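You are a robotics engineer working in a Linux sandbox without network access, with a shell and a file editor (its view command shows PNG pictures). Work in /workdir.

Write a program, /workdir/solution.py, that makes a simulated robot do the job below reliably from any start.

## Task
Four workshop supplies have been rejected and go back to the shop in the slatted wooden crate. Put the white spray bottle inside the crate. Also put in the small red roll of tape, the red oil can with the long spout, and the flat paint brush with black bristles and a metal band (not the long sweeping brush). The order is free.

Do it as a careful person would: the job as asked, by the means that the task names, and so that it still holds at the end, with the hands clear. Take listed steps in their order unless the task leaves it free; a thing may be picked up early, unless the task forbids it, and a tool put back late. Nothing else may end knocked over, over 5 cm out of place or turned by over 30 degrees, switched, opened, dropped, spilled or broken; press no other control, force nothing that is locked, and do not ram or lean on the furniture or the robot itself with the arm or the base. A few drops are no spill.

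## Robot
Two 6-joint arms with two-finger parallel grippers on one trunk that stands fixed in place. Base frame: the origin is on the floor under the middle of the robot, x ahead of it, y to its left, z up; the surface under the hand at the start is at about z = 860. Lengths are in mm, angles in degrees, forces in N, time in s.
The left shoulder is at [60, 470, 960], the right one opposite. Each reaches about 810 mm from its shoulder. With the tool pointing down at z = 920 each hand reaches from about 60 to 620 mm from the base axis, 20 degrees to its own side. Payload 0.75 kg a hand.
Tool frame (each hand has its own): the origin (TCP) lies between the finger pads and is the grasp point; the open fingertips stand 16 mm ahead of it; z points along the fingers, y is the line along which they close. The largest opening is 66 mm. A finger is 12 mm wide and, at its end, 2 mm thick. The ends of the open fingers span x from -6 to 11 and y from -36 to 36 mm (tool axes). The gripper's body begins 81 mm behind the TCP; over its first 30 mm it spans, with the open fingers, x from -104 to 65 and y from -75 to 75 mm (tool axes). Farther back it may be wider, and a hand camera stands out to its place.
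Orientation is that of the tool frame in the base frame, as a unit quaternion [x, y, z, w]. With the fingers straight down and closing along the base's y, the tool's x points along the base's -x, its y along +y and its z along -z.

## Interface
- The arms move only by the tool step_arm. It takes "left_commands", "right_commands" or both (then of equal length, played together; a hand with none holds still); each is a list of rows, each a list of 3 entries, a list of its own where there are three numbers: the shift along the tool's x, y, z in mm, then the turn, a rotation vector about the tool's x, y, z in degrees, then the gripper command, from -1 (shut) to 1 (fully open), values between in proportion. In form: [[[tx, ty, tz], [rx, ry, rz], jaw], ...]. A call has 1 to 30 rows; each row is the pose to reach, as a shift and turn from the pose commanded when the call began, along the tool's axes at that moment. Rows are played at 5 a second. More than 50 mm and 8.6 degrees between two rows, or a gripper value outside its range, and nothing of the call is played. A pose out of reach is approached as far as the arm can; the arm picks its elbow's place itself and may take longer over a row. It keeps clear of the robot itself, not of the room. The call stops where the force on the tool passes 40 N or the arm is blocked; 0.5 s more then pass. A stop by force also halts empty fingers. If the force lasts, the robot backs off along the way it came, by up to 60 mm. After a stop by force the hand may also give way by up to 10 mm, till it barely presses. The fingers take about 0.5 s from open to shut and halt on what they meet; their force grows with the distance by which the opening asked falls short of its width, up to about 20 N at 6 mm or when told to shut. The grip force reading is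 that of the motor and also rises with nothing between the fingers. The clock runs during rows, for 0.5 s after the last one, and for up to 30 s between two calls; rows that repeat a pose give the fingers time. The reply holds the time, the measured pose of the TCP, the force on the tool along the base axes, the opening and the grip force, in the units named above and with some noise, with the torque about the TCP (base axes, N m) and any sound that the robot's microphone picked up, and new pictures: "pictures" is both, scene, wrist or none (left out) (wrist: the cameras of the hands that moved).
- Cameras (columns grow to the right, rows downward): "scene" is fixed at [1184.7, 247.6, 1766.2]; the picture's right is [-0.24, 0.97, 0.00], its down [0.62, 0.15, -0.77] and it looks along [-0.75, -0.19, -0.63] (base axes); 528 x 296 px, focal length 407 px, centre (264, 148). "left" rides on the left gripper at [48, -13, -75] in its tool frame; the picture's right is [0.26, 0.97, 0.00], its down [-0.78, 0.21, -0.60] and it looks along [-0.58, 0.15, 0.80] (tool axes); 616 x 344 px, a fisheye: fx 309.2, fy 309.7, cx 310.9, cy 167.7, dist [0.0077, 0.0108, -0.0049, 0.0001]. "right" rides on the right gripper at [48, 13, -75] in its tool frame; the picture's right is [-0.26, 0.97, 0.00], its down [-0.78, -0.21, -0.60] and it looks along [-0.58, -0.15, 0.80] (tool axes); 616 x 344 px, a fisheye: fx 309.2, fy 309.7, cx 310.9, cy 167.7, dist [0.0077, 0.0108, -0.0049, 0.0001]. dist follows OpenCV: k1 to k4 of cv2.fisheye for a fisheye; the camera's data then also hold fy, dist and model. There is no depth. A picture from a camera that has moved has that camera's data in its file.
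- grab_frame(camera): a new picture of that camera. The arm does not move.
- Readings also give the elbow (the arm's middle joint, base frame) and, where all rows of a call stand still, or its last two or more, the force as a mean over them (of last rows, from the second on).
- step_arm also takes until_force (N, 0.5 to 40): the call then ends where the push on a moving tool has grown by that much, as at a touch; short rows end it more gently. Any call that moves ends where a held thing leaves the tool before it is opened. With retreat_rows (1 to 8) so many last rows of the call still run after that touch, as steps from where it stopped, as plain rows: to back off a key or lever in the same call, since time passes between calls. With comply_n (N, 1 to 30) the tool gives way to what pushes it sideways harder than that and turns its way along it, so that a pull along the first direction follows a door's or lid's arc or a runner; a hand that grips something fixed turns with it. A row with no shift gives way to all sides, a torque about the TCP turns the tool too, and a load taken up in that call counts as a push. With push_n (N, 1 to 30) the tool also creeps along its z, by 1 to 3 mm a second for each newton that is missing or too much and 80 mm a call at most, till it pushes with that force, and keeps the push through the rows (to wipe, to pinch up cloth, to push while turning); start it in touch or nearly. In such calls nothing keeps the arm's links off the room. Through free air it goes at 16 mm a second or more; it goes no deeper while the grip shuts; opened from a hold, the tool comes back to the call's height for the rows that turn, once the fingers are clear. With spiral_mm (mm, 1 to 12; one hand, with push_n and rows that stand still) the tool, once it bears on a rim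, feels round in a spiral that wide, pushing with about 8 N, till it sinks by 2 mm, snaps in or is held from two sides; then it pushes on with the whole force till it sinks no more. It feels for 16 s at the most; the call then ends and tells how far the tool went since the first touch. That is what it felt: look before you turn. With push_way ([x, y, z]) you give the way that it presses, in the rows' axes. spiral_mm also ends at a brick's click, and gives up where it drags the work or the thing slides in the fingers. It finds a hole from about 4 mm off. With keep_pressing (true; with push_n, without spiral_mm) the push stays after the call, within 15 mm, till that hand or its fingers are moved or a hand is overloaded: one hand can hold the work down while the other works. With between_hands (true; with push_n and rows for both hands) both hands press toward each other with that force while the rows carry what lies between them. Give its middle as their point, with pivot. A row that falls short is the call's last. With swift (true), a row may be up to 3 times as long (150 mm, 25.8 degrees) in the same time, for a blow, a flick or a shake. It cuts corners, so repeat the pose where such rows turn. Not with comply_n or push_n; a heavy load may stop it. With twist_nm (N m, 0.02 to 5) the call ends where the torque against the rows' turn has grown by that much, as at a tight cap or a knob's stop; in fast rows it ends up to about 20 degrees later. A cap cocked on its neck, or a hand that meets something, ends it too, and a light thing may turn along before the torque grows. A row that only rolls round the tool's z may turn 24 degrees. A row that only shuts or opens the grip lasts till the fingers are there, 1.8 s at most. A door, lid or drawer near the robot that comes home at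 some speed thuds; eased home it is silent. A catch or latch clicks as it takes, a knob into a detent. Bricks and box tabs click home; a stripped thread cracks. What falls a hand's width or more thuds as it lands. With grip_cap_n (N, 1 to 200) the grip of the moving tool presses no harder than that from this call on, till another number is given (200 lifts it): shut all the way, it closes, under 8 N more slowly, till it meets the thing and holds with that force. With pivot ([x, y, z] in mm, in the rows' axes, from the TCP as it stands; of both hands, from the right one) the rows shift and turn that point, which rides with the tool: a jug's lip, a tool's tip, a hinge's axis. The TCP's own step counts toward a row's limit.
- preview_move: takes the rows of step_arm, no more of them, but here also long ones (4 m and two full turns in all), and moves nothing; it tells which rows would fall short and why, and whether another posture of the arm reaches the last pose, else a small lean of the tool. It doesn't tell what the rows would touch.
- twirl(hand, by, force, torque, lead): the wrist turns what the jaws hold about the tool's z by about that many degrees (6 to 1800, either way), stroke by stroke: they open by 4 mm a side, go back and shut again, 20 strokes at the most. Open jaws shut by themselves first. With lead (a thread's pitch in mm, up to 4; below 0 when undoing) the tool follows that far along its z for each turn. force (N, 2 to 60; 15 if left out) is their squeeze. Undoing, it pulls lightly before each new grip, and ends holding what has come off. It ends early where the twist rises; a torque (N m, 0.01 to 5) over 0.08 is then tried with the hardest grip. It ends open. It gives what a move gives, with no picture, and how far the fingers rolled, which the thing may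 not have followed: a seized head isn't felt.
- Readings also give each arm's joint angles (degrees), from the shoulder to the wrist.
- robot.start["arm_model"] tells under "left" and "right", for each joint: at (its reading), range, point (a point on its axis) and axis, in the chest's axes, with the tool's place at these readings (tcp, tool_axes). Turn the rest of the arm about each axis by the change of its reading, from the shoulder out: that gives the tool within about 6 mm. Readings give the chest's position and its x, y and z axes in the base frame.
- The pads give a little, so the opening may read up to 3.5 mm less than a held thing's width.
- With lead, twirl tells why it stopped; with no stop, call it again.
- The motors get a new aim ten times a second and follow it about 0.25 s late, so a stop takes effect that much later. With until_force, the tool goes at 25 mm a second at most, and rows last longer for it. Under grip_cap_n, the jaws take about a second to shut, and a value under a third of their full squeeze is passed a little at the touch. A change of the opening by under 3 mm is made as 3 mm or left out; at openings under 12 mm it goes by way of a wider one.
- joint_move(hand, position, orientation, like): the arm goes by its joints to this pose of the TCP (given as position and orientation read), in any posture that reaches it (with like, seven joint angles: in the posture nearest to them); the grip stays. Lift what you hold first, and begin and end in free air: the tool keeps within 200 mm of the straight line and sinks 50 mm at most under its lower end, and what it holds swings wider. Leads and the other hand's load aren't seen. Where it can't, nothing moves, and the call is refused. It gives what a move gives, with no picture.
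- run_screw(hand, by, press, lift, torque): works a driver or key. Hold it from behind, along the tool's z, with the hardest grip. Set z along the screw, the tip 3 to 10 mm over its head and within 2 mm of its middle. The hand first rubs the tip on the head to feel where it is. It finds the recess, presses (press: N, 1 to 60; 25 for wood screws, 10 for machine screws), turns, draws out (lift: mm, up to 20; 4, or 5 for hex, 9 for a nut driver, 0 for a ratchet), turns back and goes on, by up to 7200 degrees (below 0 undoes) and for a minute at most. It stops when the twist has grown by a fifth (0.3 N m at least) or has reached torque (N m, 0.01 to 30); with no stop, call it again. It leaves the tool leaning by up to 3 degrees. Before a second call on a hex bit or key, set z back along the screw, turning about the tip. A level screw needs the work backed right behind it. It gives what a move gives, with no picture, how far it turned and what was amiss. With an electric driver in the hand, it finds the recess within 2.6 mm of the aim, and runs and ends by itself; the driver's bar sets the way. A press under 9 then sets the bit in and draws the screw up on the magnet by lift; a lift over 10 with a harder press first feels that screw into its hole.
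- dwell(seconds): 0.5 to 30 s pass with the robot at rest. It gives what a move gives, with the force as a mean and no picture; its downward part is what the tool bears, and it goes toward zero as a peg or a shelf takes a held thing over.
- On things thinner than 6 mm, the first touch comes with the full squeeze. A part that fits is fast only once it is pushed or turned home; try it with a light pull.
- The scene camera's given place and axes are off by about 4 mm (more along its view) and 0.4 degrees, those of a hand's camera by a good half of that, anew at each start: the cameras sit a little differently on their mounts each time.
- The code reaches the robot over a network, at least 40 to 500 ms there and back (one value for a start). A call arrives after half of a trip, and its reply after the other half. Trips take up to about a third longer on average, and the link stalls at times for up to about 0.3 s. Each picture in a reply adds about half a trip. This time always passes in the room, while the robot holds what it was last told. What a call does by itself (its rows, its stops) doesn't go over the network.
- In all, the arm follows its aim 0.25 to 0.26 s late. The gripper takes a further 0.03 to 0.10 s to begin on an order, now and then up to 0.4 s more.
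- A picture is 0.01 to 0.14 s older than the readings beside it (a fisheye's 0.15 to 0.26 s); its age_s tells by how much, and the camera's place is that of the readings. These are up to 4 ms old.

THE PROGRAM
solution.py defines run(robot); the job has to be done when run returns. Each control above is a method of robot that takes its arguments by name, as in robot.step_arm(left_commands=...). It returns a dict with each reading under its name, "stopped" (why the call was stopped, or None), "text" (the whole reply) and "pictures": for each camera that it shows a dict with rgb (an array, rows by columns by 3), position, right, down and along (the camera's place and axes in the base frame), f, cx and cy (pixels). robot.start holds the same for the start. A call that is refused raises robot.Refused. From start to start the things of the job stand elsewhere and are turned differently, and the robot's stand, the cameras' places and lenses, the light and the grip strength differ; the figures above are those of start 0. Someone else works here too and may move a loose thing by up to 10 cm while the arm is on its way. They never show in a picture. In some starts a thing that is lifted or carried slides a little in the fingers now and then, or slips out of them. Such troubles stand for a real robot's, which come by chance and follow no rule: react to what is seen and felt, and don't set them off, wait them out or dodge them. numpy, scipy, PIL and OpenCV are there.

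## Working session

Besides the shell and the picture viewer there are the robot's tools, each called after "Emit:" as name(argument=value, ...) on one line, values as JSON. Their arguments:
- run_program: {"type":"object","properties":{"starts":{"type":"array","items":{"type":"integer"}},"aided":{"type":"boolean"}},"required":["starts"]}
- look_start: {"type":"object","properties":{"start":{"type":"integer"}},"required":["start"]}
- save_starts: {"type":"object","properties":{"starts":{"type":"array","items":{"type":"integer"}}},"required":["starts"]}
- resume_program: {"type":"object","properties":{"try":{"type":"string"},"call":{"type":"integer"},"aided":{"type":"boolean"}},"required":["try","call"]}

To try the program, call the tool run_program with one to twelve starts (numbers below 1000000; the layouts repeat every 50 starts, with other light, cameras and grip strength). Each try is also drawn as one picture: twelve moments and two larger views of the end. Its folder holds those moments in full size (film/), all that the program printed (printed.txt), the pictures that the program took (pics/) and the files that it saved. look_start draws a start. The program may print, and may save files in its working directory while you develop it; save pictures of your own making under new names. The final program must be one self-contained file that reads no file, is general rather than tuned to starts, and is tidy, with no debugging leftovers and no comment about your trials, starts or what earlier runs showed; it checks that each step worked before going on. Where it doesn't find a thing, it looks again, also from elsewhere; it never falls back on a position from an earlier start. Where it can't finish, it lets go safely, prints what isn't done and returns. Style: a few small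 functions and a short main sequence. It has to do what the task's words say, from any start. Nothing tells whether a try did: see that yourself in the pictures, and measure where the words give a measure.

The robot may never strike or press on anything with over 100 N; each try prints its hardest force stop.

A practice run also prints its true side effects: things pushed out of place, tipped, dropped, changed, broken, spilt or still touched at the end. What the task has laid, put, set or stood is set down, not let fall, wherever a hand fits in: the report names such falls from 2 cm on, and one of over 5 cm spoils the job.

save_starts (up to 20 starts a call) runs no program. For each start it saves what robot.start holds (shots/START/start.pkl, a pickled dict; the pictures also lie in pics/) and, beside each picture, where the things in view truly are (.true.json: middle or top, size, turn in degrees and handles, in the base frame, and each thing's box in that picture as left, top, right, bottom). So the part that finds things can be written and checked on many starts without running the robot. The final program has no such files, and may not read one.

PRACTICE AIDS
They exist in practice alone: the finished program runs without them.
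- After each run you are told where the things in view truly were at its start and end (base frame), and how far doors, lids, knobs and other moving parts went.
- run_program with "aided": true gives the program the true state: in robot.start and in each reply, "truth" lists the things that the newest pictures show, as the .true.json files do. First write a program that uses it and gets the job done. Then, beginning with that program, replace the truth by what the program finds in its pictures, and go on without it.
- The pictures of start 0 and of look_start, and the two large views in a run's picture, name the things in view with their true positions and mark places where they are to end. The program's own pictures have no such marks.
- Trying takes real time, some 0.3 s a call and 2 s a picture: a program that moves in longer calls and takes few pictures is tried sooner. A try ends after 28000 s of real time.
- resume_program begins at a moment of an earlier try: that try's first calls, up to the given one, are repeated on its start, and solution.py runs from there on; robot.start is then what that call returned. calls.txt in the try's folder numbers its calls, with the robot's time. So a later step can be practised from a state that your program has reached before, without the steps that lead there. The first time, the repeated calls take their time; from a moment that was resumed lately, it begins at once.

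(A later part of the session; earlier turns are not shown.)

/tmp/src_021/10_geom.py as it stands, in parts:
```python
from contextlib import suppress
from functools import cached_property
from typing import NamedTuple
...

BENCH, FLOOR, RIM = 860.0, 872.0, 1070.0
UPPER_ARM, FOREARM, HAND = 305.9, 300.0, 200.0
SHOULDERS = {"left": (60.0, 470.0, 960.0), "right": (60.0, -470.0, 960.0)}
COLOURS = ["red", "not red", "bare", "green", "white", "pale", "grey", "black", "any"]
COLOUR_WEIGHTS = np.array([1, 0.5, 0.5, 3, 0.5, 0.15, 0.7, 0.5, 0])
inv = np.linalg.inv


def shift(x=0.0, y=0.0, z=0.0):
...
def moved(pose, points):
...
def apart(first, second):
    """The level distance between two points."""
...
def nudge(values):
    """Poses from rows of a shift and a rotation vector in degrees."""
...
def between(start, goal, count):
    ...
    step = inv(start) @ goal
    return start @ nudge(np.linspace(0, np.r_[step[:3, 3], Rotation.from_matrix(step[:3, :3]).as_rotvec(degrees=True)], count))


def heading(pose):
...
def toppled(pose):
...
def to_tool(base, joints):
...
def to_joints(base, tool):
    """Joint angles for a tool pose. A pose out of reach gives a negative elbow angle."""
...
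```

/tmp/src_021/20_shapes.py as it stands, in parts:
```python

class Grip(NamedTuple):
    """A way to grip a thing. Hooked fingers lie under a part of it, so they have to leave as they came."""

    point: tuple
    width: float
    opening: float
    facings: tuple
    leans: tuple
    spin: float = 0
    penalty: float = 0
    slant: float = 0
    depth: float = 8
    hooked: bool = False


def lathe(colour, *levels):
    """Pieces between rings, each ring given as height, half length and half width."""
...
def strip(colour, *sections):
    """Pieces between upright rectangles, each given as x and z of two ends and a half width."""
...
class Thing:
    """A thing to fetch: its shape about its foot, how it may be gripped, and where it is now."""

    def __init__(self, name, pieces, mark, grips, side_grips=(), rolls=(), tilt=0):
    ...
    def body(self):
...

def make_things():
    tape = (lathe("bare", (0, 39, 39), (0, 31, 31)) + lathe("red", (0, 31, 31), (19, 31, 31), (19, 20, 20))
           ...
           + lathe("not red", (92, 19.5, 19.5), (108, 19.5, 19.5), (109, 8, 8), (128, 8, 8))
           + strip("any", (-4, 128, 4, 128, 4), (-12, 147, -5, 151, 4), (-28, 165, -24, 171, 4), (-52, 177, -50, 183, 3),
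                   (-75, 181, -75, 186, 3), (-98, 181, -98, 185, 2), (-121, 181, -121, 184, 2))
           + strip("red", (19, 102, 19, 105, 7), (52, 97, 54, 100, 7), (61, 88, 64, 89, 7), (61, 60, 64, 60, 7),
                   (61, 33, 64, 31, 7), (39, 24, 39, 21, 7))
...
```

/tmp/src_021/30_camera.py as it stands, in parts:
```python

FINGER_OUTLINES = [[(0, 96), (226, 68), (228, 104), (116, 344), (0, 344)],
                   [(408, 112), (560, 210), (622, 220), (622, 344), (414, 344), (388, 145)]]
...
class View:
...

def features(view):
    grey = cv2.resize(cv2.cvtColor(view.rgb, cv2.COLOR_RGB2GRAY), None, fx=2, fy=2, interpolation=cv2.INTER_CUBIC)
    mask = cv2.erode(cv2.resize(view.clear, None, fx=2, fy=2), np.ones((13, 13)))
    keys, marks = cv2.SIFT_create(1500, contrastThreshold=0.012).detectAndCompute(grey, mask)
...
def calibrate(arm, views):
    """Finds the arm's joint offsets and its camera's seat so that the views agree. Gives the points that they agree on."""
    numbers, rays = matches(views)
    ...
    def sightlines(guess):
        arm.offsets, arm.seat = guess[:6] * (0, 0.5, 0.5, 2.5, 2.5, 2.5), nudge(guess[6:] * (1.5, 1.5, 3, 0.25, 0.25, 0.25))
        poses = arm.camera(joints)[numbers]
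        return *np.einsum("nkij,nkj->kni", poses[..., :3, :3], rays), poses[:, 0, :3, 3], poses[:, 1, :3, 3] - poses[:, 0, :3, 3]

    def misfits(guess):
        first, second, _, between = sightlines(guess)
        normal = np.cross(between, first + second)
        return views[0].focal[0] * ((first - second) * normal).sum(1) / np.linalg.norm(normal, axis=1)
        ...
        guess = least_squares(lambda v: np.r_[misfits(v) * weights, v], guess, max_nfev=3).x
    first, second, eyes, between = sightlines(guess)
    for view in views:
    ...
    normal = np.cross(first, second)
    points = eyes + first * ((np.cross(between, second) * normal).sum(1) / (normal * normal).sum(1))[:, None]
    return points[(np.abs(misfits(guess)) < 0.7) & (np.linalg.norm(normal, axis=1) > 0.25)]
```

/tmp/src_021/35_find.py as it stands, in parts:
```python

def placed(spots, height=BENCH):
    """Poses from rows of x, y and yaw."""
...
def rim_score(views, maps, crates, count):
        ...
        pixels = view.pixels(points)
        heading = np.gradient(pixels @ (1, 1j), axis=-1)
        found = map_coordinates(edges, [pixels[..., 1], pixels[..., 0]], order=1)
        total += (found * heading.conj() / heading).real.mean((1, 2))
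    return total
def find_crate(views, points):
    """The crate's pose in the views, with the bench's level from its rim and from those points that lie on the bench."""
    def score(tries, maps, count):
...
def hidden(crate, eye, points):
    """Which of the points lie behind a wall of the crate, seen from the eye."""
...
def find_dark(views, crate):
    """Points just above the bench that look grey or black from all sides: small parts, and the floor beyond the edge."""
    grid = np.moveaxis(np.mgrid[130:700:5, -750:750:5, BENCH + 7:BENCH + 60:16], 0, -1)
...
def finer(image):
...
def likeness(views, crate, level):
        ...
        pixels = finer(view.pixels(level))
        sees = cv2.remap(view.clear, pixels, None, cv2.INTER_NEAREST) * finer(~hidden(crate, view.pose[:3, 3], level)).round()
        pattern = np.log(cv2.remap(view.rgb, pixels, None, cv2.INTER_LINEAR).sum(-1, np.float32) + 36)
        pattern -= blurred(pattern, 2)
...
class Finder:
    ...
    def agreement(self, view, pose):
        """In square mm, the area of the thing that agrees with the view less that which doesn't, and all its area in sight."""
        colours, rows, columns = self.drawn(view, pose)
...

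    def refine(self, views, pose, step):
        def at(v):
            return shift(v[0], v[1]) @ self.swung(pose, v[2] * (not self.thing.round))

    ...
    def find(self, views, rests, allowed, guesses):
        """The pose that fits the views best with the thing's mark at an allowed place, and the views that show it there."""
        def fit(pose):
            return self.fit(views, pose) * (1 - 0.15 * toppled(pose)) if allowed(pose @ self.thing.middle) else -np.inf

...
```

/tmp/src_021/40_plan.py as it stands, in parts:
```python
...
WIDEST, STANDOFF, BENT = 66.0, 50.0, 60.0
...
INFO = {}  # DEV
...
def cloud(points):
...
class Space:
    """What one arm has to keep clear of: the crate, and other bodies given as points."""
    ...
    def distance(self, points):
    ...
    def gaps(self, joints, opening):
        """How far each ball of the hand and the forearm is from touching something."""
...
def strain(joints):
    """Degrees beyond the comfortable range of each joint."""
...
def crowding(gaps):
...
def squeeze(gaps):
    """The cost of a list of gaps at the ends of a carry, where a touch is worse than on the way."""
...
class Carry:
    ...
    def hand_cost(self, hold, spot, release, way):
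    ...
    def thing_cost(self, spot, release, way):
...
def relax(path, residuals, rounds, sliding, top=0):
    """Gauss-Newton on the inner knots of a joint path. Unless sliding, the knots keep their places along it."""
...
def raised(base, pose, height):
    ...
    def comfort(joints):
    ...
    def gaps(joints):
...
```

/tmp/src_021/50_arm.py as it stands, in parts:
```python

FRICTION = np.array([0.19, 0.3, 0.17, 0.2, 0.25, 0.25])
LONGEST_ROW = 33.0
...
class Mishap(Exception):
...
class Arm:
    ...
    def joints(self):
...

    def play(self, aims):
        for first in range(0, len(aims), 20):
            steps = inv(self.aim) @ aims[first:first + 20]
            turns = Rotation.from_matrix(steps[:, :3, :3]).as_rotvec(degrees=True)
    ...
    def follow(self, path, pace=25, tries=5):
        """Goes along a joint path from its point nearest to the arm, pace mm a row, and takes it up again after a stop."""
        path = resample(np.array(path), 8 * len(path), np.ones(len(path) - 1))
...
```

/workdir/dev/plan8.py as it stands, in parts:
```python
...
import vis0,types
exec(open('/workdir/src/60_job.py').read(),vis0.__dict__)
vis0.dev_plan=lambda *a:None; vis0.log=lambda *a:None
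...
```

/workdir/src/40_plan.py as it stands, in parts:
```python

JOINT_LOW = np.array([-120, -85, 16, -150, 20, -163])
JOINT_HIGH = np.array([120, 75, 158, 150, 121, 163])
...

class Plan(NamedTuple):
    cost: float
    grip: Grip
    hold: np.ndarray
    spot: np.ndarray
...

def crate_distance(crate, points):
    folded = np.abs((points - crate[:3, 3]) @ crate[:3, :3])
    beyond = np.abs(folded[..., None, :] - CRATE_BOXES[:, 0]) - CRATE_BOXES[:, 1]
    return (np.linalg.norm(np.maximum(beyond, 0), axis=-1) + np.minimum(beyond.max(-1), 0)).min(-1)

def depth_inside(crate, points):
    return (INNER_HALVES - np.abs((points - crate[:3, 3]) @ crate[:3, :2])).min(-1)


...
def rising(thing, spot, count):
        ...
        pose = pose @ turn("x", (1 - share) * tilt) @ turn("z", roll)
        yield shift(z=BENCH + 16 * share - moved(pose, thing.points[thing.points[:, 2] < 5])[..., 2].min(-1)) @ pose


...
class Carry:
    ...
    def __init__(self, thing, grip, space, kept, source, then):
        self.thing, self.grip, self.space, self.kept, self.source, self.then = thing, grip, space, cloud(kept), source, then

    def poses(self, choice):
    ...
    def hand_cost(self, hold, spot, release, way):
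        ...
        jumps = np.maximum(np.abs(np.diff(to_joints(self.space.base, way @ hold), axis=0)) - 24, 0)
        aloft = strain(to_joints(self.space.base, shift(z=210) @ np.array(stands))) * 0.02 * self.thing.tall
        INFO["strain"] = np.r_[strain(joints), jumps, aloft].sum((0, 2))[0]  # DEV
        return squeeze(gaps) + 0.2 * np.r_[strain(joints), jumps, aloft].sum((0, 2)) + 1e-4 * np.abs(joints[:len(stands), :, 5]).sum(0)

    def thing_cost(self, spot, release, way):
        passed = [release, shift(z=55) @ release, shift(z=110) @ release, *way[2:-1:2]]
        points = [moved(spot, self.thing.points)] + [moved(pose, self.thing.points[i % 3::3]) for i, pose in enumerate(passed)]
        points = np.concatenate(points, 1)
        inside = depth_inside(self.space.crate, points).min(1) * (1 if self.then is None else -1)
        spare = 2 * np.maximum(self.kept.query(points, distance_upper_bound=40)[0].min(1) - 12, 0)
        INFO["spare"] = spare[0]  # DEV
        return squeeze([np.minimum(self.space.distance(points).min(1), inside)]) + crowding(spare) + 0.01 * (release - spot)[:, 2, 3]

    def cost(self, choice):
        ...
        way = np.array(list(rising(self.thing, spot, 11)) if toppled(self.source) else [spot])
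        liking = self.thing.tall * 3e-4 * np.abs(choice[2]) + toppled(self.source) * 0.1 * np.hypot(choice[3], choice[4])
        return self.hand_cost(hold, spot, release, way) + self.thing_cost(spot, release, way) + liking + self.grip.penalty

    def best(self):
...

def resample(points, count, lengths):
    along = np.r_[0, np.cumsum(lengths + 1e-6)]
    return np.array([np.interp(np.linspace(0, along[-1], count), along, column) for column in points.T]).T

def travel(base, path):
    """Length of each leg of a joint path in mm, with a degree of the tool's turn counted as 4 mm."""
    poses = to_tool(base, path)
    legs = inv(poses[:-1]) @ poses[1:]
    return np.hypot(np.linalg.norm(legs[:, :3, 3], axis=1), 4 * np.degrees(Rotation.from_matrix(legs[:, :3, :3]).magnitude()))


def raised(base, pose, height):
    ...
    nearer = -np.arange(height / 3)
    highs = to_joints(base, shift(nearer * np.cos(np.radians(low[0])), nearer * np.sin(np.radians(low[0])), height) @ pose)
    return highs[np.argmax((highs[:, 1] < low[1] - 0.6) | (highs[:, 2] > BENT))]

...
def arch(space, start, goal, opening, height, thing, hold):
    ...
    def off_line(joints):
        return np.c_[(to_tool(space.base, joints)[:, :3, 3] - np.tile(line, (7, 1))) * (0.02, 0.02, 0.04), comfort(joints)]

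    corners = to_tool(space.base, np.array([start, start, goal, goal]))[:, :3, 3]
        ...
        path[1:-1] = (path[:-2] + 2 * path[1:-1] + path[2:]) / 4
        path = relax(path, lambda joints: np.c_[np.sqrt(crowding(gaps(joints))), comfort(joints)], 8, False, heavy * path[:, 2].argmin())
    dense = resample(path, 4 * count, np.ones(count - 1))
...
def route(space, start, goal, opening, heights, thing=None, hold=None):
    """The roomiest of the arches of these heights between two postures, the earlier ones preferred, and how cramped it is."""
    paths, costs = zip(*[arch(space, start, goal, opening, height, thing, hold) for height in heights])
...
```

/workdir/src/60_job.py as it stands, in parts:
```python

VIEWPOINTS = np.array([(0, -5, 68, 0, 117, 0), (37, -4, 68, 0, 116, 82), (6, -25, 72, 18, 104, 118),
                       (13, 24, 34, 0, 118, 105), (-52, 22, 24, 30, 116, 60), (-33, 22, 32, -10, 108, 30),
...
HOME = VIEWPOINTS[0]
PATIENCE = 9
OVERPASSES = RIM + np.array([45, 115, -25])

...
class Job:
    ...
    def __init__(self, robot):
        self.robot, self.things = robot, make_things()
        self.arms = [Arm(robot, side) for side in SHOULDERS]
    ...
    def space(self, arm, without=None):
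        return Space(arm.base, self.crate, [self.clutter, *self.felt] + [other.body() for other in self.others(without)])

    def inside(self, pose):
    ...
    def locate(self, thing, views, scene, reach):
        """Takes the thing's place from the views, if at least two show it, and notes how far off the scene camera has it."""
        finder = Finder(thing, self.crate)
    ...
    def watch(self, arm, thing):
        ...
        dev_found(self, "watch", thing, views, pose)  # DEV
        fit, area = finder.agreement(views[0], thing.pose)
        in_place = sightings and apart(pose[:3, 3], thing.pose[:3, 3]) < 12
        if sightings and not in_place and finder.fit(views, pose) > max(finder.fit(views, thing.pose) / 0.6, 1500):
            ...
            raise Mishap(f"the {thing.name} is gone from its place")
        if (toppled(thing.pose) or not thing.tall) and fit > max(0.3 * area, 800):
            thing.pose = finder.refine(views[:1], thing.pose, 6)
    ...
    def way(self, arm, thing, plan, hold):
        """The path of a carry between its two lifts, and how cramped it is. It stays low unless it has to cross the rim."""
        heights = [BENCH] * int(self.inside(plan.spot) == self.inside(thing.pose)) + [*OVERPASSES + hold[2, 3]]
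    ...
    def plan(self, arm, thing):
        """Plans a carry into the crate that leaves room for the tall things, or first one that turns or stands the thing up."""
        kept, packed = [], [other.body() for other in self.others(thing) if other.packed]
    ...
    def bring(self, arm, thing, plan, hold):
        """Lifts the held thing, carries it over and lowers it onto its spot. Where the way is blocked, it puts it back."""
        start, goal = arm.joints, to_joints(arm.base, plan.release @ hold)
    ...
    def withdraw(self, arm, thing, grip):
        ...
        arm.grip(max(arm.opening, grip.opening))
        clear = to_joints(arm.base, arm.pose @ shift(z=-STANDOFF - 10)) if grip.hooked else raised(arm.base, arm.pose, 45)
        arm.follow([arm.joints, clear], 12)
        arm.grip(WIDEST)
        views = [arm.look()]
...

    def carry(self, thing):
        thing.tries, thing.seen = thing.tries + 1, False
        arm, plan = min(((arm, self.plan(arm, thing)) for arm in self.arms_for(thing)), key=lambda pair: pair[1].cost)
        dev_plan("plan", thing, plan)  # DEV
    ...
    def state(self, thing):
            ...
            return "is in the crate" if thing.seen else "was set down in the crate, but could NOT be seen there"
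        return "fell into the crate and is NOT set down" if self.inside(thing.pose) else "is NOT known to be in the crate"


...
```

View /workdir/runs/022_start9/film.png

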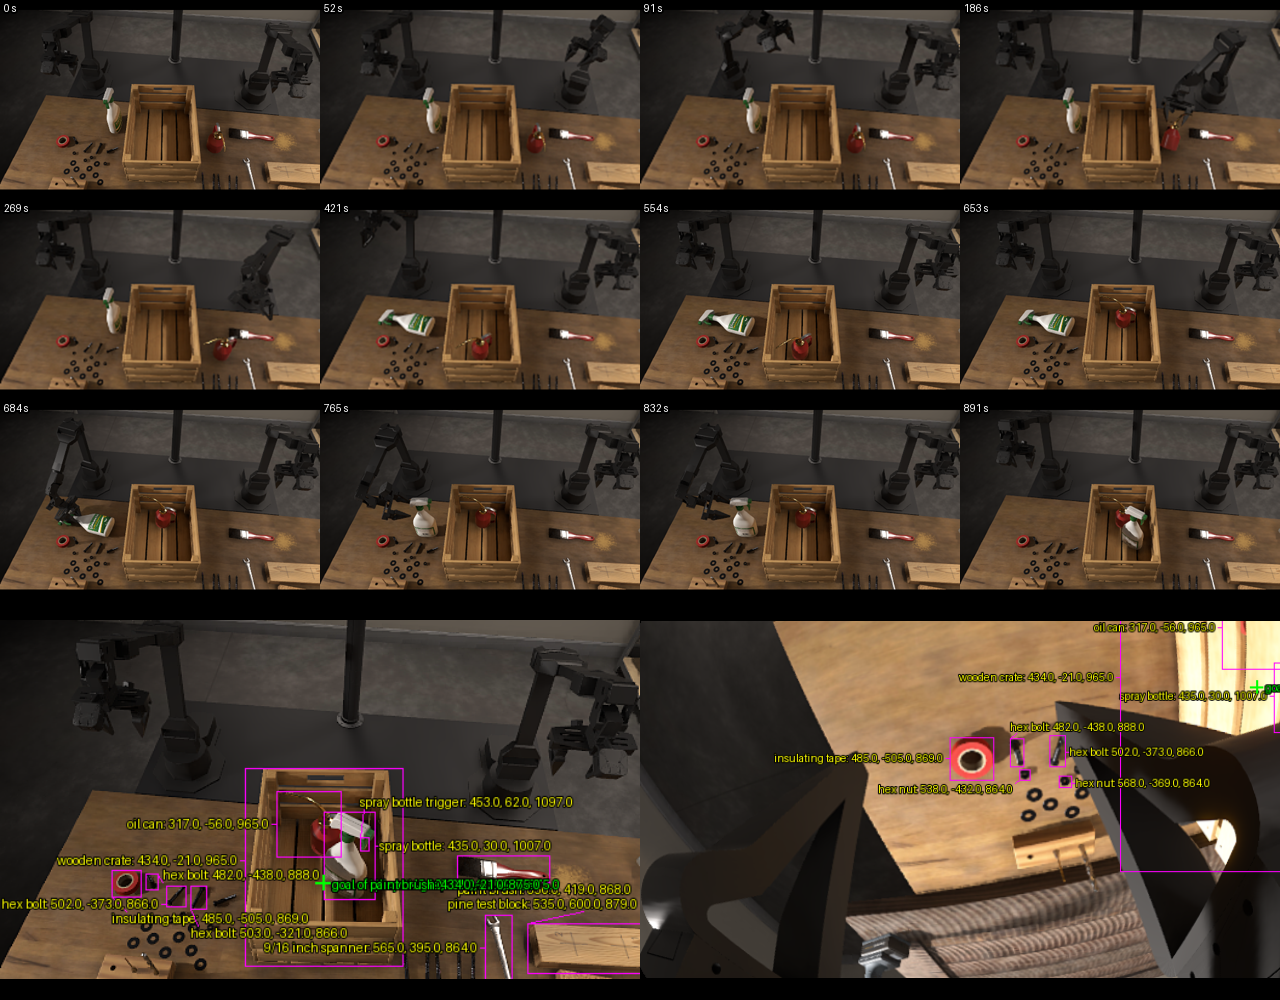

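```bash
cd /workdir && python - <<'E'
import glob,re,numpy as np
rows=[]
for f in sorted(glob.glob('runs/01[3-9]_*/log.txt')+glob.glob('runs/02*/log.txt')):
    for l in open(f):
        if not l.startswith('F watch') or 'rel' not in l: continue
        m=re.search(r'F watch (\D+?) \[.*? d \[(.*?)\] seen (\d) rel (\S+) (\S+) (\S+)',l)
        d=np.hypot(*map(float,m[2].split())); v=[(0,0) if x=='-' else tuple(map(float,x.split('/'))) for x in (m[5],m[6])]
        best=sum(a*b*100 for a,b in v); rel=float(m[4])
        rows.append((f.split('/')[1],m[1],d,int(m[3]),rel,v,best,best*rel))
print(len(rows))
print('d>8:')
for r in rows:
    if r[2]>8: print(r[0],r[1],'d%.0f'%r[2],'seen',r[3],'rel',r[4],r[5],'%.0f %.0f'%r[6:])
print('hand weak:')
for r in rows:
    if r[2]<=8 and r[5][0][1]>15 and r[5][0][0]<0.15 or r[3]==0 and r[2]<=8: print(r[0],r[1],'d%.0f'%r[2],'seen',r[3],'rel',r[4],r[5],'%.0f %.0f'%r[6:])
E
```

```text
459
d>8:
013_start22 paint brush d71 seen 2 rel -0.28 [(0.76, 30.0), (0.64, 74.0)] 7016 -1964
013_start22 oil can d27 seen 1 rel 0.8 [(0.61, 77.0), (0, 0)] 4697 3758
013_start22 oil can d41 seen 1 rel 0.1 [(0.75, 56.0), (0, 0)] 4200 420
013_start22 oil can d16 seen 1 rel 0.76 [(0.61, 79.0), (0.1, 2.0)] 4839 3678
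013_start22 oil can d40 seen 1 rel 0.08 [(0.68, 58.0), (0, 0)] 3944 316
013_start22 oil can d42 seen 1 rel 0.06 [(0.77, 63.0), (0.0, 4.0)] 4851 291
013_start22 oil can d45 seen 1 rel 0.19 [(0.81, 66.0), (0.48, 4.0)] 5538 1052
013_start22 oil can d44 seen 1 rel 0.15 [(0.79, 69.0), (0.63, 6.0)] 5829 874
013_start22 oil can d43 seen 1 rel 0.09 [(0.76, 66.0), (0.68, 4.0)] 5288 476
013_start34 roll of tape d63 seen 2 rel -0.25 [(0.92, 24.0), (0.86, 39.0)] 5562 -1390
013_start34 oil can d17 seen 0 rel -0.83 [(0, 0), (0.1, 83.0)] 830 -689
014_start1 oil can d28 seen 0 rel 0.75 [(0, 0), (0.41, 81.0)] 3321 2491
014_start2 oil can d18 seen 1 rel 1.07 [(0.92, 49.0), (-0.2, 72.0)] 3068 3283
014_start3 oil can d14 seen 1 rel 0.65 [(0.89, 49.0), (-0.19, 62.0)] 3183 2069
014_start6 oil can d15 seen 0 rel -0.1 [(0, 0), (0.27, 41.0)] 1107 -111
014_start6 oil can d12 seen 1 rel 0.93 [(0.87, 38.0), (-0.2, 36.0)] 2586 2405
014_start6 oil can d8 seen 0 rel 0.24 [(0, 0), (0.54, 7.0)] 378 91
015_start10 spray bottle d19 seen 2 rel 0.75 [(0.63, 57.0), (0.48, 132.0)] 9927 7445
015_start10 spray bottle d23 seen 1 rel 0.93 [(0.1, 59.0), (0.53, 135.0)] 7745 7203
015_start10 spray bottle d48 seen 1 rel -0.02 [(0.14, 36.0), (0.48, 141.0)] 7272 -145
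015_start8 spray bottle d19 seen 1 rel 0.82 [(0.14, 71.0), (0.66, 46.0)] 4030 3305
015_start8 spray bottle d11 seen 0 rel 2.37 [(0.01, 65.0), (-0.2, 49.0)] -915 -2169
015_start8 spray bottle d48 seen 0 rel 0.82 [(0.43, 86.0), (0.42, 97.0)] 7772 6373
015_start8 spray bottle d10 seen 0 rel 0.92 [(0.38, 68.0), (0.35, 93.0)] 5839 5372
015_start8 spray bottle d16 seen 0 rel 0.83 [(0.22, 55.0), (0.37, 92.0)] 4614 3830
015_start8 spray bottle d14 seen 0 rel 0.9 [(0.42, 95.0), (0.3, 87.0)] 6600 5940
015_start8 spray bottle d32 seen 0 rel 0.91 [(0.26, 69.0), (0.33, 84.0)] 4566 4155
015_start8 spray bottle d9 seen 2 rel 0.97 [(0.53, 94.0), (0.64, 90.0)] 10742 10420
015_start9 spray bottle d58 seen 0 rel 0.75 [(0.21, 70.0), (0.39, 130.0)] 6540 4905
015_start9 spray bottle d45 seen 0 rel 0.77 [(-0.01, 63.0), (0.41, 133.0)] 5390 4150
016_start8 spray bottle d12 seen 1 rel 1.71 [(0.12, 62.0), (0.48, 66.0)] 3912 6690
018_start12 spray bottle d9 seen 1 rel 0.95 [(0.29, 5.0), (0.66, 89.0)] 6019 5718
018_start12 spray bottle d9 seen 1 rel 0.92 [(0.19, 13.0), (0.65, 89.0)] 6032 5549
018_start22 paint brush d85 seen 2 rel -0.28 [(0.92, 13.0), (0.75, 75.0)] 6821 -1910
018_start33 oil can d8 seen 2 rel 0.92 [(0.95, 35.0), (0.88, 82.0)] 10541 9698
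018_start35 oil can d9 seen 1 rel 0.65 [(0.92, 55.0), (0.15, 59.0)] 5945 3864
018_start35 oil can d16 seen 0 rel 0.33 [(0, 0), (0.29, 96.0)] 2784 919
018_start35 oil can d26 seen 1 rel 1.03 [(0.93, 49.0), (-0.2, 75.0)] 3057 3149
018_start35 spray bottle d9 seen 1 rel 0.9 [(0.91, 33.0), (0.29, 6.0)] 3177 2859
019_start12 oil can d11 seen 1 rel 1.0 [(0.9, 42.0), (0.25, 72.0)] 5580 5580
019_start35 roll of tape d79 seen 1 rel -0.36 [(0.92, 27.0), (0.35, 37.0)] 3779 -1360
019_start35 oil can d9 seen 1 rel 0.62 [(0.93, 54.0), (0.15, 60.0)] 5922 3672
019_start35 oil can d18 seen 2 rel 0.8 [(0.89, 43.0), (0.65, 64.0)] 7987 6390
019_start4 roll of tape d88 seen 2 rel -0.24 [(0.85, 22.0), (0.85, 42.0)] 5440 -1306
020_start15 oil can d11 seen 1 rel 0.7 [(0.91, 49.0), (0.11, 75.0)] 5284 3699
020_start16 paint brush d59 seen 2 rel -0.29 [(0.73, 42.0), (0.62, 77.0)] 7840 -2274
020_start20 spray bottle d15 seen 1 rel 0.89 [(0.59, 66.0), (-0.15, 55.0)] 3069 2731
020_start24 roll of tape d88 seen 1 rel -0.39 [(0.88, 8.0), (0.77, 33.0)] 3245 -1266
020_start28 paint brush d74 seen 2 rel -0.24 [(0.92, 31.0), (0.75, 80.0)] 8852 -2124
021_start29 oil can d21 seen 1 rel 1.3 [(0.72, 52.0), (0.03, 85.0)] 3999 5199
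021_start30 spray bottle d15 seen 1 rel 2.71 [(0.52, 49.0), (-0.2, 97.0)] 608 1648
021_start31 spray bottle d8 seen 0 rel 0.73 [(0.43, 66.0), (0.26, 113.0)] 5776 4216
021_start32 oil can d79 seen 1 rel 0.57 [(0, 0), (0.91, 11.0)] 1001 571
021_start32 oil can d112 seen 1 rel 0.43 [(0, 0), (0.91, 11.0)] 1001 430
021_start32 oil can d100 seen 1 rel 0.53 [(0, 0), (0.94, 10.0)] 940 498
021_start32 oil can d100 seen 1 rel 0.75 [(0, 0), (0.9, 10.0)] 900 675
021_start32 oil can d20 seen 0 rel 0.02 [(0, 0), (0.24, 65.0)] 1560 31
021_start32 oil can d14 seen 0 rel 0.41 [(0.76, 8.0), (0.21, 65.0)] 1973 809
021_start36 oil can d12 seen 0 rel 0.68 [(0.57, 2.0), (0.33, 86.0)] 2952 2007
021_start36 oil can d12 seen 1 rel 0.98 [(0.91, 38.0), (0.11, 69.0)] 4217 4133
021_start37 paint brush d50 seen 2 rel -0.24 [(0.83, 35.0), (0.74, 71.0)] 8159 -1958
021_start37 oil can d11 seen 1 rel 0.9 [(0, 0), (0.63, 65.0)] 4095 3686
021_start37 oil can d11 seen 2 rel 0.82 [(0.75, 46.0), (0.59, 60.0)] 6990 5732
hand weak:
013_start12 spray bottle d1 seen 1 rel 0.99 [(-0.02, 16.0), (0.76, 92.0)] 6960 6890
013_start22 spray bottle d5 seen 1 rel 0.95 [(-0.08, 18.0), (0.67, 125.0)] 8231 7819
013_start5 spray bottle d0 seen 1 rel 0.99 [(-0.2, 17.0), (0.79, 130.0)] 9930 9831
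014_start1 spray bottle d2 seen 1 rel 0.95 [(0.11, 22.0), (0.73, 106.0)] 7980 7581
014_start6 spray bottle d3 seen 1 rel 0.87 [(-0.15, 24.0), (0.63, 80.0)] 4680 4072
014_start6 spray bottle d2 seen 1 rel 0.97 [(-0.2, 19.0), (0.65, 101.0)] 6185 5999
015_start10 spray bottle d2 seen 1 rel 0.97 [(0.03, 16.0), (0.7, 109.0)] 7678 7448
015_start7 spray bottle d0 seen 1 rel 0.96 [(-0.2, 22.0), (0.81, 125.0)] 9685 9298
015_start8 spray bottle d5 seen 0 rel 0.91 [(0.38, 64.0), (0.31, 99.0)] 5501 5006
015_start9 spray bottle d1 seen 1 rel 0.96 [(-0.17, 18.0), (0.67, 82.0)] 5188 4980
018_start33 spray bottle d0 seen 1 rel 0.92 [(-0.11, 19.0), (0.64, 81.0)] 4975 4577
019_start12 spray bottle d3 seen 1 rel 0.94 [(0.11, 68.0), (0.64, 90.0)] 6508 6118
020_start21 spray bottle d2 seen 1 rel 0.92 [(0.13, 49.0), (0.59, 108.0)] 7009 6448
020_start23 oil can d7 seen 0 rel -0.24 [(0, 0), (0.08, 77.0)] 616 -148
021_start29 spray bottle d1 seen 1 rel 0.97 [(0.14, 65.0), (0.66, 112.0)] 8302 8053
021_start31 spray bottle d6 seen 0 rel 0.84 [(0.38, 89.0), (0.16, 111.0)] 5158 4333
021_start37 spray bottle d1 seen 1 rel 0.97 [(0.14, 69.0), (0.66, 65.0)] 5256 5098
021_start39 roll of tape d5 seen 0 rel 0.9 [(0.85, 3.0), (0.44, 34.0)] 1751 1576
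021_start39 spray bottle d3 seen 1 rel 0.75 [(0.06, 60.0), (0.47, 86.0)] 4402 3301
022_start9 spray bottle d3 seen 0 rel 0.94 [(-0.05, 49.0), (0.45, 99.0)] 4210 3957
022_start9 spray bottle d1 seen 1 rel 0.92 [(-0.03, 49.0), (0.46, 98.0)] 4361 4012
```

```bash
cd /workdir && python - <<'E'
p='src/60_job.py'; s=open(p).read()
old=s[s.index("        fit, area = finder.agreement(views[0], thing.pose)\n        in_place"):s.index("        if (toppled(thing.pose) or not thing.tall) and fit")]
new='''        best, near = finder.fit(views, pose), apart(pose[:3, 3], thing.pose[:3, 3]) < 12
        if sightings and not near and best > max(finder.fit(views, thing.pose) / 0.6, 1500):
            thing.pose = pose
            raise Mishap(f"the {thing.name} has been moved")
        fit, area = finder.agreement(views[0], thing.pose)
        if area > 1500 and fit < 0 and not (near and best > 1500):
            raise Mishap(f"the {thing.name} is gone from its place")
'''
s=s.replace(old,new); open(p,'w').write(s)
E
grep -n '.\{121,\}' src/*.py | grep -v 'DEV$' | awk -F: '{print $1":"$2": "length($0)-length($1)-length($2)-2}' | tr '\n' ' '
```

```text
src/10_geom.py:56: 127 src/20_shapes.py:64: 121 src/20_shapes.py:86: 130 src/20_shapes.py:88: 134 src/30_camera.py:72: 123 src/30_camera.py:77: 124 src/30_camera.py:79: 129 src/35_find.py:45: 121 src/35_find.py:97: 121 src/35_find.py:120: 126 src/35_find.py:167: 127 src/35_find.py:203: 124 src/40_plan.py:104: 124 src/40_plan.py:129: 135 src/40_plan.py:133: 127 src/40_plan.py:138: 133 src/40_plan.py:143: 121 src/40_plan.py:144: 122 src/40_plan.py:204: 126 src/40_plan.py:211: 123 src/40_plan.py:244: 123 src/40_plan.py:257: 137 src/40_plan.py:264: 126 src/50_arm.py:89: 123 src/60_job.py:44: 121 src/60_job.py:107: 125 src/60_job.py:143: 124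 src/60_job.py:149: 128 src/60_job.py:192: 123 src/60_job.py:219: 122 src/60_job.py:246: 122 
```

```bash
cd /workdir && cp -r src /tmp/src_022 && cat dev/replay.py && python - <<'E'
def edit(p,*pairs):
    s=open(p).read()
    for a,b in pairs:
        assert s.count(a)==1,(p,a,s.count(a))
        s=s.replace(a,b)
    open(p,'w').write(s)

edit('src/10_geom.py',
('from contextlib import suppress\n','''"""Puts the paint brush, the roll of tape, the oil can and the spray bottle into the crate.

Both hands look over the bench. Their pictures calibrate the arms and give the places of the crate, the four
things and the clutter. Each thing is then carried along a planned joint path, set down and looked for again.
Poses are 4 x 4 matrices in the base frame, lengths are in mm and angles in degrees.
"""
from contextlib import suppress
'''),
('''COLOURS = ["red", "not red", "bare", "green", "white", "pale", "grey", "black", "any"]
COLOUR_WEIGHTS = np.array([1, 0.5, 0.5, 3, 0.5, 0.15, 0.7, 0.5, 0])
inv = np.linalg.inv
''','''inv = np.linalg.inv
'''),
('''BENCH, FLOOR, RIM = 860.0, 872.0, 1070.0
''','''# Poses and kinematics

BENCH, FLOOR, RIM = 860.0, 872.0, 1070.0  # heights of the bench, and of the crate's floor and rim
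'''),
('''    return start @ nudge(np.linspace(0, np.r_[step[:3, 3], Rotation.from_matrix(step[:3, :3]).as_rotvec(degrees=True)], count))
''','''    rotation = Rotation.from_matrix(step[:3, :3]).as_rotvec(degrees=True)
    return start @ nudge(np.linspace(0, np.r_[step[:3, 3], rotation], count))
'''))

edit('src/20_shapes.py',
('''class Grip(NamedTuple):
    """A way to grip a thing. Hooked fingers lie under a part of it, so they have to leave as they came."""

    point: tuple
    width: float
    opening: float
    facings: tuple
    leans: tuple
    spin: float = 0
    penalty: float = 0
    slant: float = 0
    depth: float = 8
    hooked: bool = False
''','''# The four things

COLOURS = ["red", "not red", "bare", "green", "white", "pale", "grey", "black", "any"]
COLOUR_WEIGHTS = np.array([1, 0.5, 0.5, 3, 0.5, 0.15, 0.7, 0.5, 0])


class Grip(NamedTuple):
    """A way to grip a thing, in the thing's own frame."""

    point: tuple
    width: float
    opening: float
    facings: tuple  # headings from which the hand may come
    leans: tuple  # least and most lean of the hand from the vertical
    spin: float = 0  # how far the grip may be turned about the gripped part
    penalty: float = 0
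    slant: float = 0  # lean of the gripped part
    depth: float = 8  # how far the point lies ahead of the TCP
    hooked: bool = False  # the fingers lie under a part of the thing, so they have to leave as they came
'''),
('''    """A thing to fetch: its shape about its foot, how it may be gripped, and where it is now."""
''','''    """A thing to fetch: its shape about its foot, its telling colour, how it may be gripped, and where it is now.

    A tall thing also has side grips, and the rolls at which it can rest, for when it has toppled.
    """
'''))
s=open('src/20_shapes.py').read()
s=s[:s.index('def make_things')]+'''def paint_brush():
    shape = (strip("red", (-110, 4, -110, 13, 5), (-100, 3, -100, 14, 12), (-80, 3, -80, 14, 14), (-55, 3, -55, 14, 11),
                   (-28, 3, -28, 14, 9), (-14, 3, -14, 14, 12), (4, 2, 4, 15, 21), (20, 2, 20, 15, 23))
             + strip("grey", (20, 0, 20, 17, 24), (39, 0, 39, 17, 24), (58, 0, 58, 17, 24))
             + strip("black", (58, 1, 58, 16, 24), (84, 2, 84, 15, 25), (110, 4, 110, 13, 25)))
    grips = [Grip((-34, 0, 14), 22, 48, (0, 180), (0, 30)), Grip((-82, 0, 14), 29, 54, (0, 180), (0, 30), penalty=0.05)]
    return Thing("paint brush", shape, "red", grips, tilt=8)


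def roll_of_tape():
    shape = (lathe("bare", (0, 39, 39), (0, 31, 31)) + lathe("red", (0, 31, 31), (19, 31, 31), (19, 20, 20))
             + lathe("not red", (19, 20, 20), (19, 0, 0)))
    return Thing("roll of tape", shape, "red", [Grip((0, 24, 15), 14, 40, (0, 180), (0, 25), spin=180)])


def oil_can():
    shape = (lathe("red", (0, 39, 39), (33, 39, 39), (66, 39, 39), (92, 18, 18))
             + lathe("not red", (92, 19.5, 19.5), (108, 19.5, 19.5), (109, 8, 8), (128, 8, 8))
             + strip("any", (-4, 128, 4, 128, 4), (-12, 147, -5, 151, 4), (-28, 165, -24, 171, 4),
                     (-52, 177, -50, 183, 3), (-75, 181, -75, 186, 3), (-98, 181, -98, 185, 2), (-121, 181, -121, 184, 2))
             + strip("red", (19, 102, 19, 105, 7), (52, 97, 54, 100, 7), (61, 88, 64, 89, 7), (61, 60, 64, 60, 7),
                     (61, 33, 64, 31, 7), (39, 24, 39, 21, 7))
             + strip("grey", (8, 123, 8, 125, 6), (34, 126, 34, 128, 6), (59, 115, 60, 117, 6)))
    grips = [Grip((0, 0, 103), 39, 66, (180,), (12, 20), spin=30), Grip((0, 0, 103), 39, 66, (180,), (20, 45), spin=13),
             Grip((-5, 0, 140), 8, 40, (180,), (-20, 45), penalty=0.15)]
    side_grips = [Grip((-6, 0, 144), 8, 40, (facing,), leans, spin=110, slant=-23, depth=4, hooked=True)
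                  for facing, leans in ((180, (65, 90)), (0, (-90, -65)))]
    return Thing("oil can", shape, "red", grips, side_grips, rolls=(0, 60, 120, 180))


def spray_bottle():
    shape = (lathe("pale", (0, 52, 29), (35, 52, 29), (70, 52, 29), (105, 52, 29))
             + lathe("white", (105, 52, 29), (128, 41, 25), (150, 28, 20), (174, 15, 15), (202, 15, 15))
             + lathe("green", (202, 16.5, 16.5), (224, 16.5, 16.5), (225, 11, 11), (235, 11, 11))
             + strip("white", (-45, 247, -44, 270, 13), (-12, 236, -10, 268, 13), (20, 234, 27, 265, 13),
                     (36, 223, 37, 254, 13), (43, 223, 44, 228, 13))
             + strip("green", (-59, 251, -59, 266, 7), (-45, 251, -45, 266, 7))
             + strip("green", (-40, 245, -32, 243, 6), (-49, 218, -43, 218, 6), (-47, 198, -41, 198, 6)))
    grips = [Grip((0, 0, 189), 30, 66, (180,), (55, 65), depth=5, hooked=True),
             Grip((0, 0, 189), 30, 54, (90, 270), (45, 65), spin=12, penalty=0.1, depth=5, hooked=True),
             Grip((0, 0, 242), 26, 66, (0, 180), (45, 60), penalty=0.5)]
    side_grips = [Grip((0, 0, 184), 30, 56, (90, 270), leans, depth=2, hooked=True) for leans in ((65, 90), (-90, -65))]
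    return Thing("spray bottle", shape, "green", grips, side_grips, rolls=(0, 180))
'''
s=s.replace('''(-4, 128, 4, 128, 4), (-12, 147, -5, 151, 4), (-28, 165, -24, 171, 4),
                     (-52, 177, -50, 183, 3), (-75, 181, -75, 186, 3), (-98, 181, -98, 185, 2), (-121, 181, -121, 184, 2))''','''(-4, 128, 4, 128, 4), (-12, 147, -5, 151, 4), (-28, 165, -24, 171, 4),
                     (-52, 177, -50, 183, 3), (-75, 181, -75, 186, 3), (-98, 181, -98, 185, 2),
                     (-121, 181, -121, 184, 2))''')
open('src/20_shapes.py','w').write(s)

edit('src/30_camera.py',
('FINGER_OUTLINES = [[','# Cameras and calibration\n\nFINGER_OUTLINES = [['),
('''    """Finds the arm's joint offsets and its camera's seat so that the views agree. Gives the points that they agree on."""''',
 '''    """Finds the arm's joint offsets and its camera's seat so that the views agree. Gives the points agreed on."""'''),
('''        arm.offsets, arm.seat = guess[:6] * (0, 0.5, 0.5, 2.5, 2.5, 2.5), nudge(guess[6:] * (1.5, 1.5, 3, 0.25, 0.25, 0.25))
        poses = arm.camera(joints)[numbers]
        return *np.einsum("nkij,nkj->kni", poses[..., :3, :3], rays), poses[:, 0, :3, 3], poses[:, 1, :3, 3] - poses[:, 0, :3, 3]
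''','''        arm.offsets = guess[:6] * (0, 0.5, 0.5, 2.5, 2.5, 2.5)
        arm.seat = nudge(guess[6:] * (1.5, 1.5, 3, 0.25, 0.25, 0.25))
        poses = arm.camera(joints)[numbers]
        first, second = np.einsum("nkij,nkj->kni", poses[..., :3, :3], rays)
        return first, second, poses[:, 0, :3, 3], poses[:, 1, :3, 3] - poses[:, 0, :3, 3]
'''),
('''        first, second, _, between = sightlines(guess)
        normal = np.cross(between, first + second)''','''        first, second, _, baseline = sightlines(guess)
        normal = np.cross(baseline, first + second)'''),
('first, second, eyes, between = ','first, second, eyes, baseline = '),
('np.cross(between, second)','np.cross(baseline, second)'),
('def features(view):\n','def features(view):\n    """The rays and descriptors of a view\'s SIFT features."""\n'))

edit('src/35_find.py',
('def placed(spots','# Finding the crate, the clutter and the things\n\ndef placed(spots'),
('''        heading = np.gradient(pixels @ (1, 1j), axis=-1)''','''        direction = np.gradient(pixels @ (1, 1j), axis=-1)'''),
('(found * heading.conj() / heading)','(found * direction.conj() / direction)'),
('''    """The crate's pose in the views, with the bench's level from its rim and from those points that lie on the bench."""''',
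 '''    """A score and the crate's pose in the views, levelled by its rim and by those points that lie on the bench."""'''),
('''        sees = cv2.remap(view.clear, pixels, None, cv2.INTER_NEAREST) * finer(~hidden(crate, view.pose[:3, 3], level)).round()
''','''        in_sight = finer(~hidden(crate, view.pose[:3, 3], level)).round()
        sees = cv2.remap(view.clear, pixels, None, cv2.INTER_NEAREST) * in_sight
'''),
('''    """Points just above the bench that look grey or black from all sides: small parts, and the floor beyond the edge."""''',
 '''    """Points just above the bench that look grey or black from all sides: small parts, and the floor beyond it."""'''),
('''        """In square mm, the area of the thing that agrees with the view less that which doesn't, and all its area in sight."""''',
 '''        """In square mm, the thing's area that agrees with the view less that which doesn't, and its area in sight."""'''),
('''        """The pose that fits the views best with the thing's mark at an allowed place, and the views that show it there."""
        def fit(pose):
''','''        """The pose that fits best with the thing's mark at an allowed place, and the views that show it there."""
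        def fit(pose):
'''),
('''    def refine(self, views, pose, step):
''','''    def refine(self, views, pose, step):
        """The pose nearby, shifted along the bench and swung, that fits the views best."""
'''))

edit('src/40_plan.py',
('JOINT_LOW = ','# Planning grips, spots and paths. The crate is modelled as boxes (middle, half size), the arm as balls (middle, radius).\n\nJOINT_LOW = '),
('''class Plan(NamedTuple):
''','''class Plan(NamedTuple):
    """A carry: the tool's pose in the thing's frame, and the thing's poses at rest and as it is let go."""

'''),
('''def crate_distance(crate, points):
''','''def crate_distance(crate, points):
    """How far the points are from the crate's walls and posts."""
'''),
('''def depth_inside(crate, points):
''','''def depth_inside(crate, points):
    """How far the points lie within the crate's walls, seen from above."""
'''),
('''        yield shift(z=BENCH + 16 * share - moved(pose, thing.points[thing.points[:, 2] < 5])[..., 2].min(-1)) @ pose
''','''        yield shift(z=BENCH + 16 * share - moved(pose, thing.points[thing.points[:, 2] < 5])[..., 2].min(-1)) @ pose
'''),
('''        self.thing, self.grip, self.space, self.kept, self.source, self.then = thing, grip, space, cloud(kept), source, then
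''','''        self.thing, self.grip, self.space = thing, grip, space
        self.kept, self.source, self.then = cloud(kept), source, then
'''),
('''        aloft = strain(to_joints(self.space.base, shift(z=210) @ np.array(stands))) * 0.02 * self.thing.tall
        INFO["strain"] = np.r_[strain(joints), jumps, aloft].sum((0, 2))[0]  # DEV
        return squeeze(gaps) + 0.2 * np.r_[strain(joints), jumps, aloft].sum((0, 2)) + 1e-4 * np.abs(joints[:len(stands), :, 5]).sum(0)
''','''        aloft = strain(to_joints(self.space.base, shift(z=210) @ np.array(stands))) * 0.02 * self.thing.tall
        strains = np.r_[strain(joints), jumps, aloft].sum((0, 2))
        INFO["strain"] = strains[0]  # DEV
        return squeeze(gaps) + 0.2 * strains + 1e-4 * np.abs(joints[:len(stands), :, 5]).sum(0)
'''),
('''        points = [moved(spot, self.thing.points)] + [moved(pose, self.thing.points[i % 3::3]) for i, pose in enumerate(passed)]
        points = np.concatenate(points, 1)
''','''        points = [moved(pose, self.thing.points[i % 3::3]) for i, pose in enumerate(passed)]
        points = np.concatenate([moved(spot, self.thing.points), *points], 1)
'''),
('''        return squeeze([np.minimum(self.space.distance(points).min(1), inside)]) + crowding(spare) + 0.01 * (release - spot)[:, 2, 3]
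''','''        gap = np.minimum(self.space.distance(points).min(1), inside)
        return squeeze([gap]) + crowding(spare) + 0.01 * (release - spot)[:, 2, 3]
'''),
('''        liking = self.thing.tall * 3e-4 * np.abs(choice[2]) + toppled(self.source) * 0.1 * np.hypot(choice[3], choice[4])
        return self.hand_cost(hold, spot, release, way) + self.thing_cost(spot, release, way) + liking + self.grip.penalty
''','''        liking = self.thing.tall * 3e-4 * np.abs(choice[2]) + toppled(self.source) * 0.1 * np.hypot(*choice[3:5])
        cramp = self.hand_cost(hold, spot, release, way) + self.thing_cost(spot, release, way)
        return cramp + liking + self.grip.penalty
'''),
('''    highs = to_joints(base, shift(nearer * np.cos(np.radians(low[0])), nearer * np.sin(np.radians(low[0])), height) @ pose)
''','''    bearing = np.radians(low[0])
    highs = to_joints(base, shift(nearer * np.cos(bearing), nearer * np.sin(bearing), height) @ pose)
'''),
('''    """Length of each leg of a joint path in mm, with a degree of the tool's turn counted as 4 mm."""
    poses = to_tool(base, path)
    legs = inv(poses[:-1]) @ poses[1:]
    return np.hypot(np.linalg.norm(legs[:, :3, 3], axis=1), 4 * np.degrees(Rotation.from_matrix(legs[:, :3, :3]).magnitude()))
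''','''    """Length of each leg of a joint path in mm, with a degree of the tool's turn counted as 4 mm."""
    poses = to_tool(base, path)
    legs = inv(poses[:-1]) @ poses[1:]
    turns = np.degrees(Rotation.from_matrix(legs[:, :3, :3]).magnitude())
    return np.hypot(np.linalg.norm(legs[:, :3, 3], axis=1), 4 * turns)
'''),
('''        return np.c_[(to_tool(space.base, joints)[:, :3, 3] - np.tile(line, (7, 1))) * (0.02, 0.02, 0.04), comfort(joints)]
''','''        misses = to_tool(space.base, joints)[:, :3, 3] - np.tile(line, (7, 1))
        return np.c_[misses * (0.02, 0.02, 0.04), comfort(joints)]

    def cramped(joints):
        return np.c_[np.sqrt(crowding(gaps(joints))), comfort(joints)]
'''),
('relax(path, lambda joints: np.c_[np.sqrt(crowding(gaps(joints))), comfort(joints)], 8,','relax(path, cramped, 8,'),
('''    """The roomiest of the arches of these heights between two postures, the earlier ones preferred, and how cramped it is."""''',
 '''    """The roomiest of the arches of these heights, the earlier ones preferred, and how cramped it is."""'''),
('''def resample(points, count, lengths):
''','''def resample(points, count, lengths):
    """Evenly spaced points along a line whose legs have these lengths."""
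'''))

edit('src/50_arm.py',
('FRICTION = np','# Moving an arm\n\nFRICTION = np'),
('''        """Goes along a joint path from its point nearest to the arm, pace mm a row, and takes it up again after a stop."""''',
 '''        """Goes along a joint path from its nearest point, pace mm a row, and takes it up again after a stop."""'''),
('''    def play(self, aims):
''','''    def play(self, aims):
        """Plays tool poses as rows, with the fingers at their present opening."""
'''))

edit('src/60_job.py',
('VIEWPOINTS = np','# The job\n\nVIEWPOINTS = np'),
('PATIENCE = 9\n','PATIENCE = 9  # attempts for each thing\n'),
('self.robot, self.things = robot, make_things()','self.robot, self.things = robot, [paint_brush(), roll_of_tape(), oil_can(), spray_bottle()]'),
('''        return Space(arm.base, self.crate, [self.clutter, *self.felt] + [other.body() for other in self.others(without)])
''','''        bodies = [other.body() for other in self.others(without)]
        return Space(arm.base, self.crate, [self.clutter, *self.felt, *bodies])
'''),
('''        """Takes the thing's place from the views, if at least two show it, and notes how far off the scene camera has it."""''',
 '''        """Takes the thing's place from the views, if two or more show it, and notes the scene camera's error there."""'''),
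('''        """The path of a carry between its two lifts, and how cramped it is. It stays low unless it has to cross the rim."""''',
 '''        """The path of a carry between its two lifts, and how cramped it is. It stays low unless it crosses the rim."""'''),
('''        """Plans a carry into the crate that leaves room for the tall things, or first one that turns or stands the thing up."""''',
 '''        """Plans a carry into the crate with room left for the tall things, or first one to turn or raise the thing."""'''),
('''        """Lifts the held thing, carries it over and lowers it onto its spot. Where the way is blocked, it puts it back."""''',
 '''        """Lifts the held thing, carries it over and lowers it onto its spot. If the way is blocked, it puts it back."""'''),
('''        clear = to_joints(arm.base, arm.pose @ shift(z=-STANDOFF - 10)) if grip.hooked else raised(arm.base, arm.pose, 45)
        arm.follow([arm.joints, clear], 12)
''','''        backed = to_joints(arm.base, arm.pose @ shift(z=-STANDOFF - 10))
        arm.follow([arm.joints, backed if grip.hooked else raised(arm.base, arm.pose, 45)], 12)
'''),
('''    def carry(self, thing):
''','''    def carry(self, thing):
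        """One attempt to bring a thing on. Whatever happens, it ends with the hand open and a new look at the thing."""
'''),
('''        return "fell into the crate and is NOT set down" if self.inside(thing.pose) else "is NOT known to be in the crate"
''','''        if self.inside(thing.pose):
            return "fell into the crate and is NOT set down"
        return "is NOT known to be in the crate"
'''))
E
grep -n '.\{121,\}' src/*.py | grep -v 'DEV$'
```

```text
"""replay.py RUN... : replays the logged calls through the run's own program and saves every finder case"""
import sys,os,pickle,copy,numpy as np
for d in sys.argv[1:]:
    d=os.path.abspath(d)
    if os.path.exists(d+'/cases.pkl'): continue
    src=[f for f in (d+'/solution.py',d+'/sol.py') if os.path.exists(f)][0]
    G={}; exec(compile(open(src).read(),src,'exec'),G); start,L=pickle.load(open(d+'/log.pkl','rb'))
    class Fake:
        Refused=type('Refused',(Exception,),{}); i=0
        def __getattr__(s,name):
            def call(**kw):
                n,k,r=L[s.i]; assert n==name,(s.i,n,name); s.i+=1; return r
            return call
    f=Fake(); f.start=start; cases=[]; V={}
    def pack(v):
        return V.setdefault((id(v),v.pose.tobytes()),dict(rgb=v.rgb,pose=v.pose.copy(),focal=v.focal,centre=v.centre,angles=v.angles,radii=v.radii,clear=v.clear,cam=v.arm.side if v.arm else 'scene',_v=v))
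    def found(job,tag,thing,views,pose):
        T=job.robot.T; tr={n:job.crate@G['inv'](G['true_crate'](T))@G['true_pose'](T,n) for n,(k,_) in G['NAMES'].items() if k in T}
        cases.append(dict(tag=tag,name=thing.name,views=[pack(v) for v in views],believed=thing.pose,found=pose,true=tr,tilt={n:T[k].get('tilt',0) for n,(k,_) in G['NAMES'].items() if k in T},crate=job.crate,call=f.i))
    G['dev_found']=found; G['log']=lambda *a:None; G['print']=lambda *a:None
    try: G['real_run'](G['Spy'](f))
    except Exception as e: print(d,'replay ended',repr(e))
    for v in V.values(): v.pop('_v')
    pickle.dump(cases,open(d+'/cases.pkl','wb')); print(d,len(cases))
src/40_plan.py:3:# Planning grips, spots and paths. The crate is modelled as boxes (middle, half size), the arm as balls (middle, radius).
```

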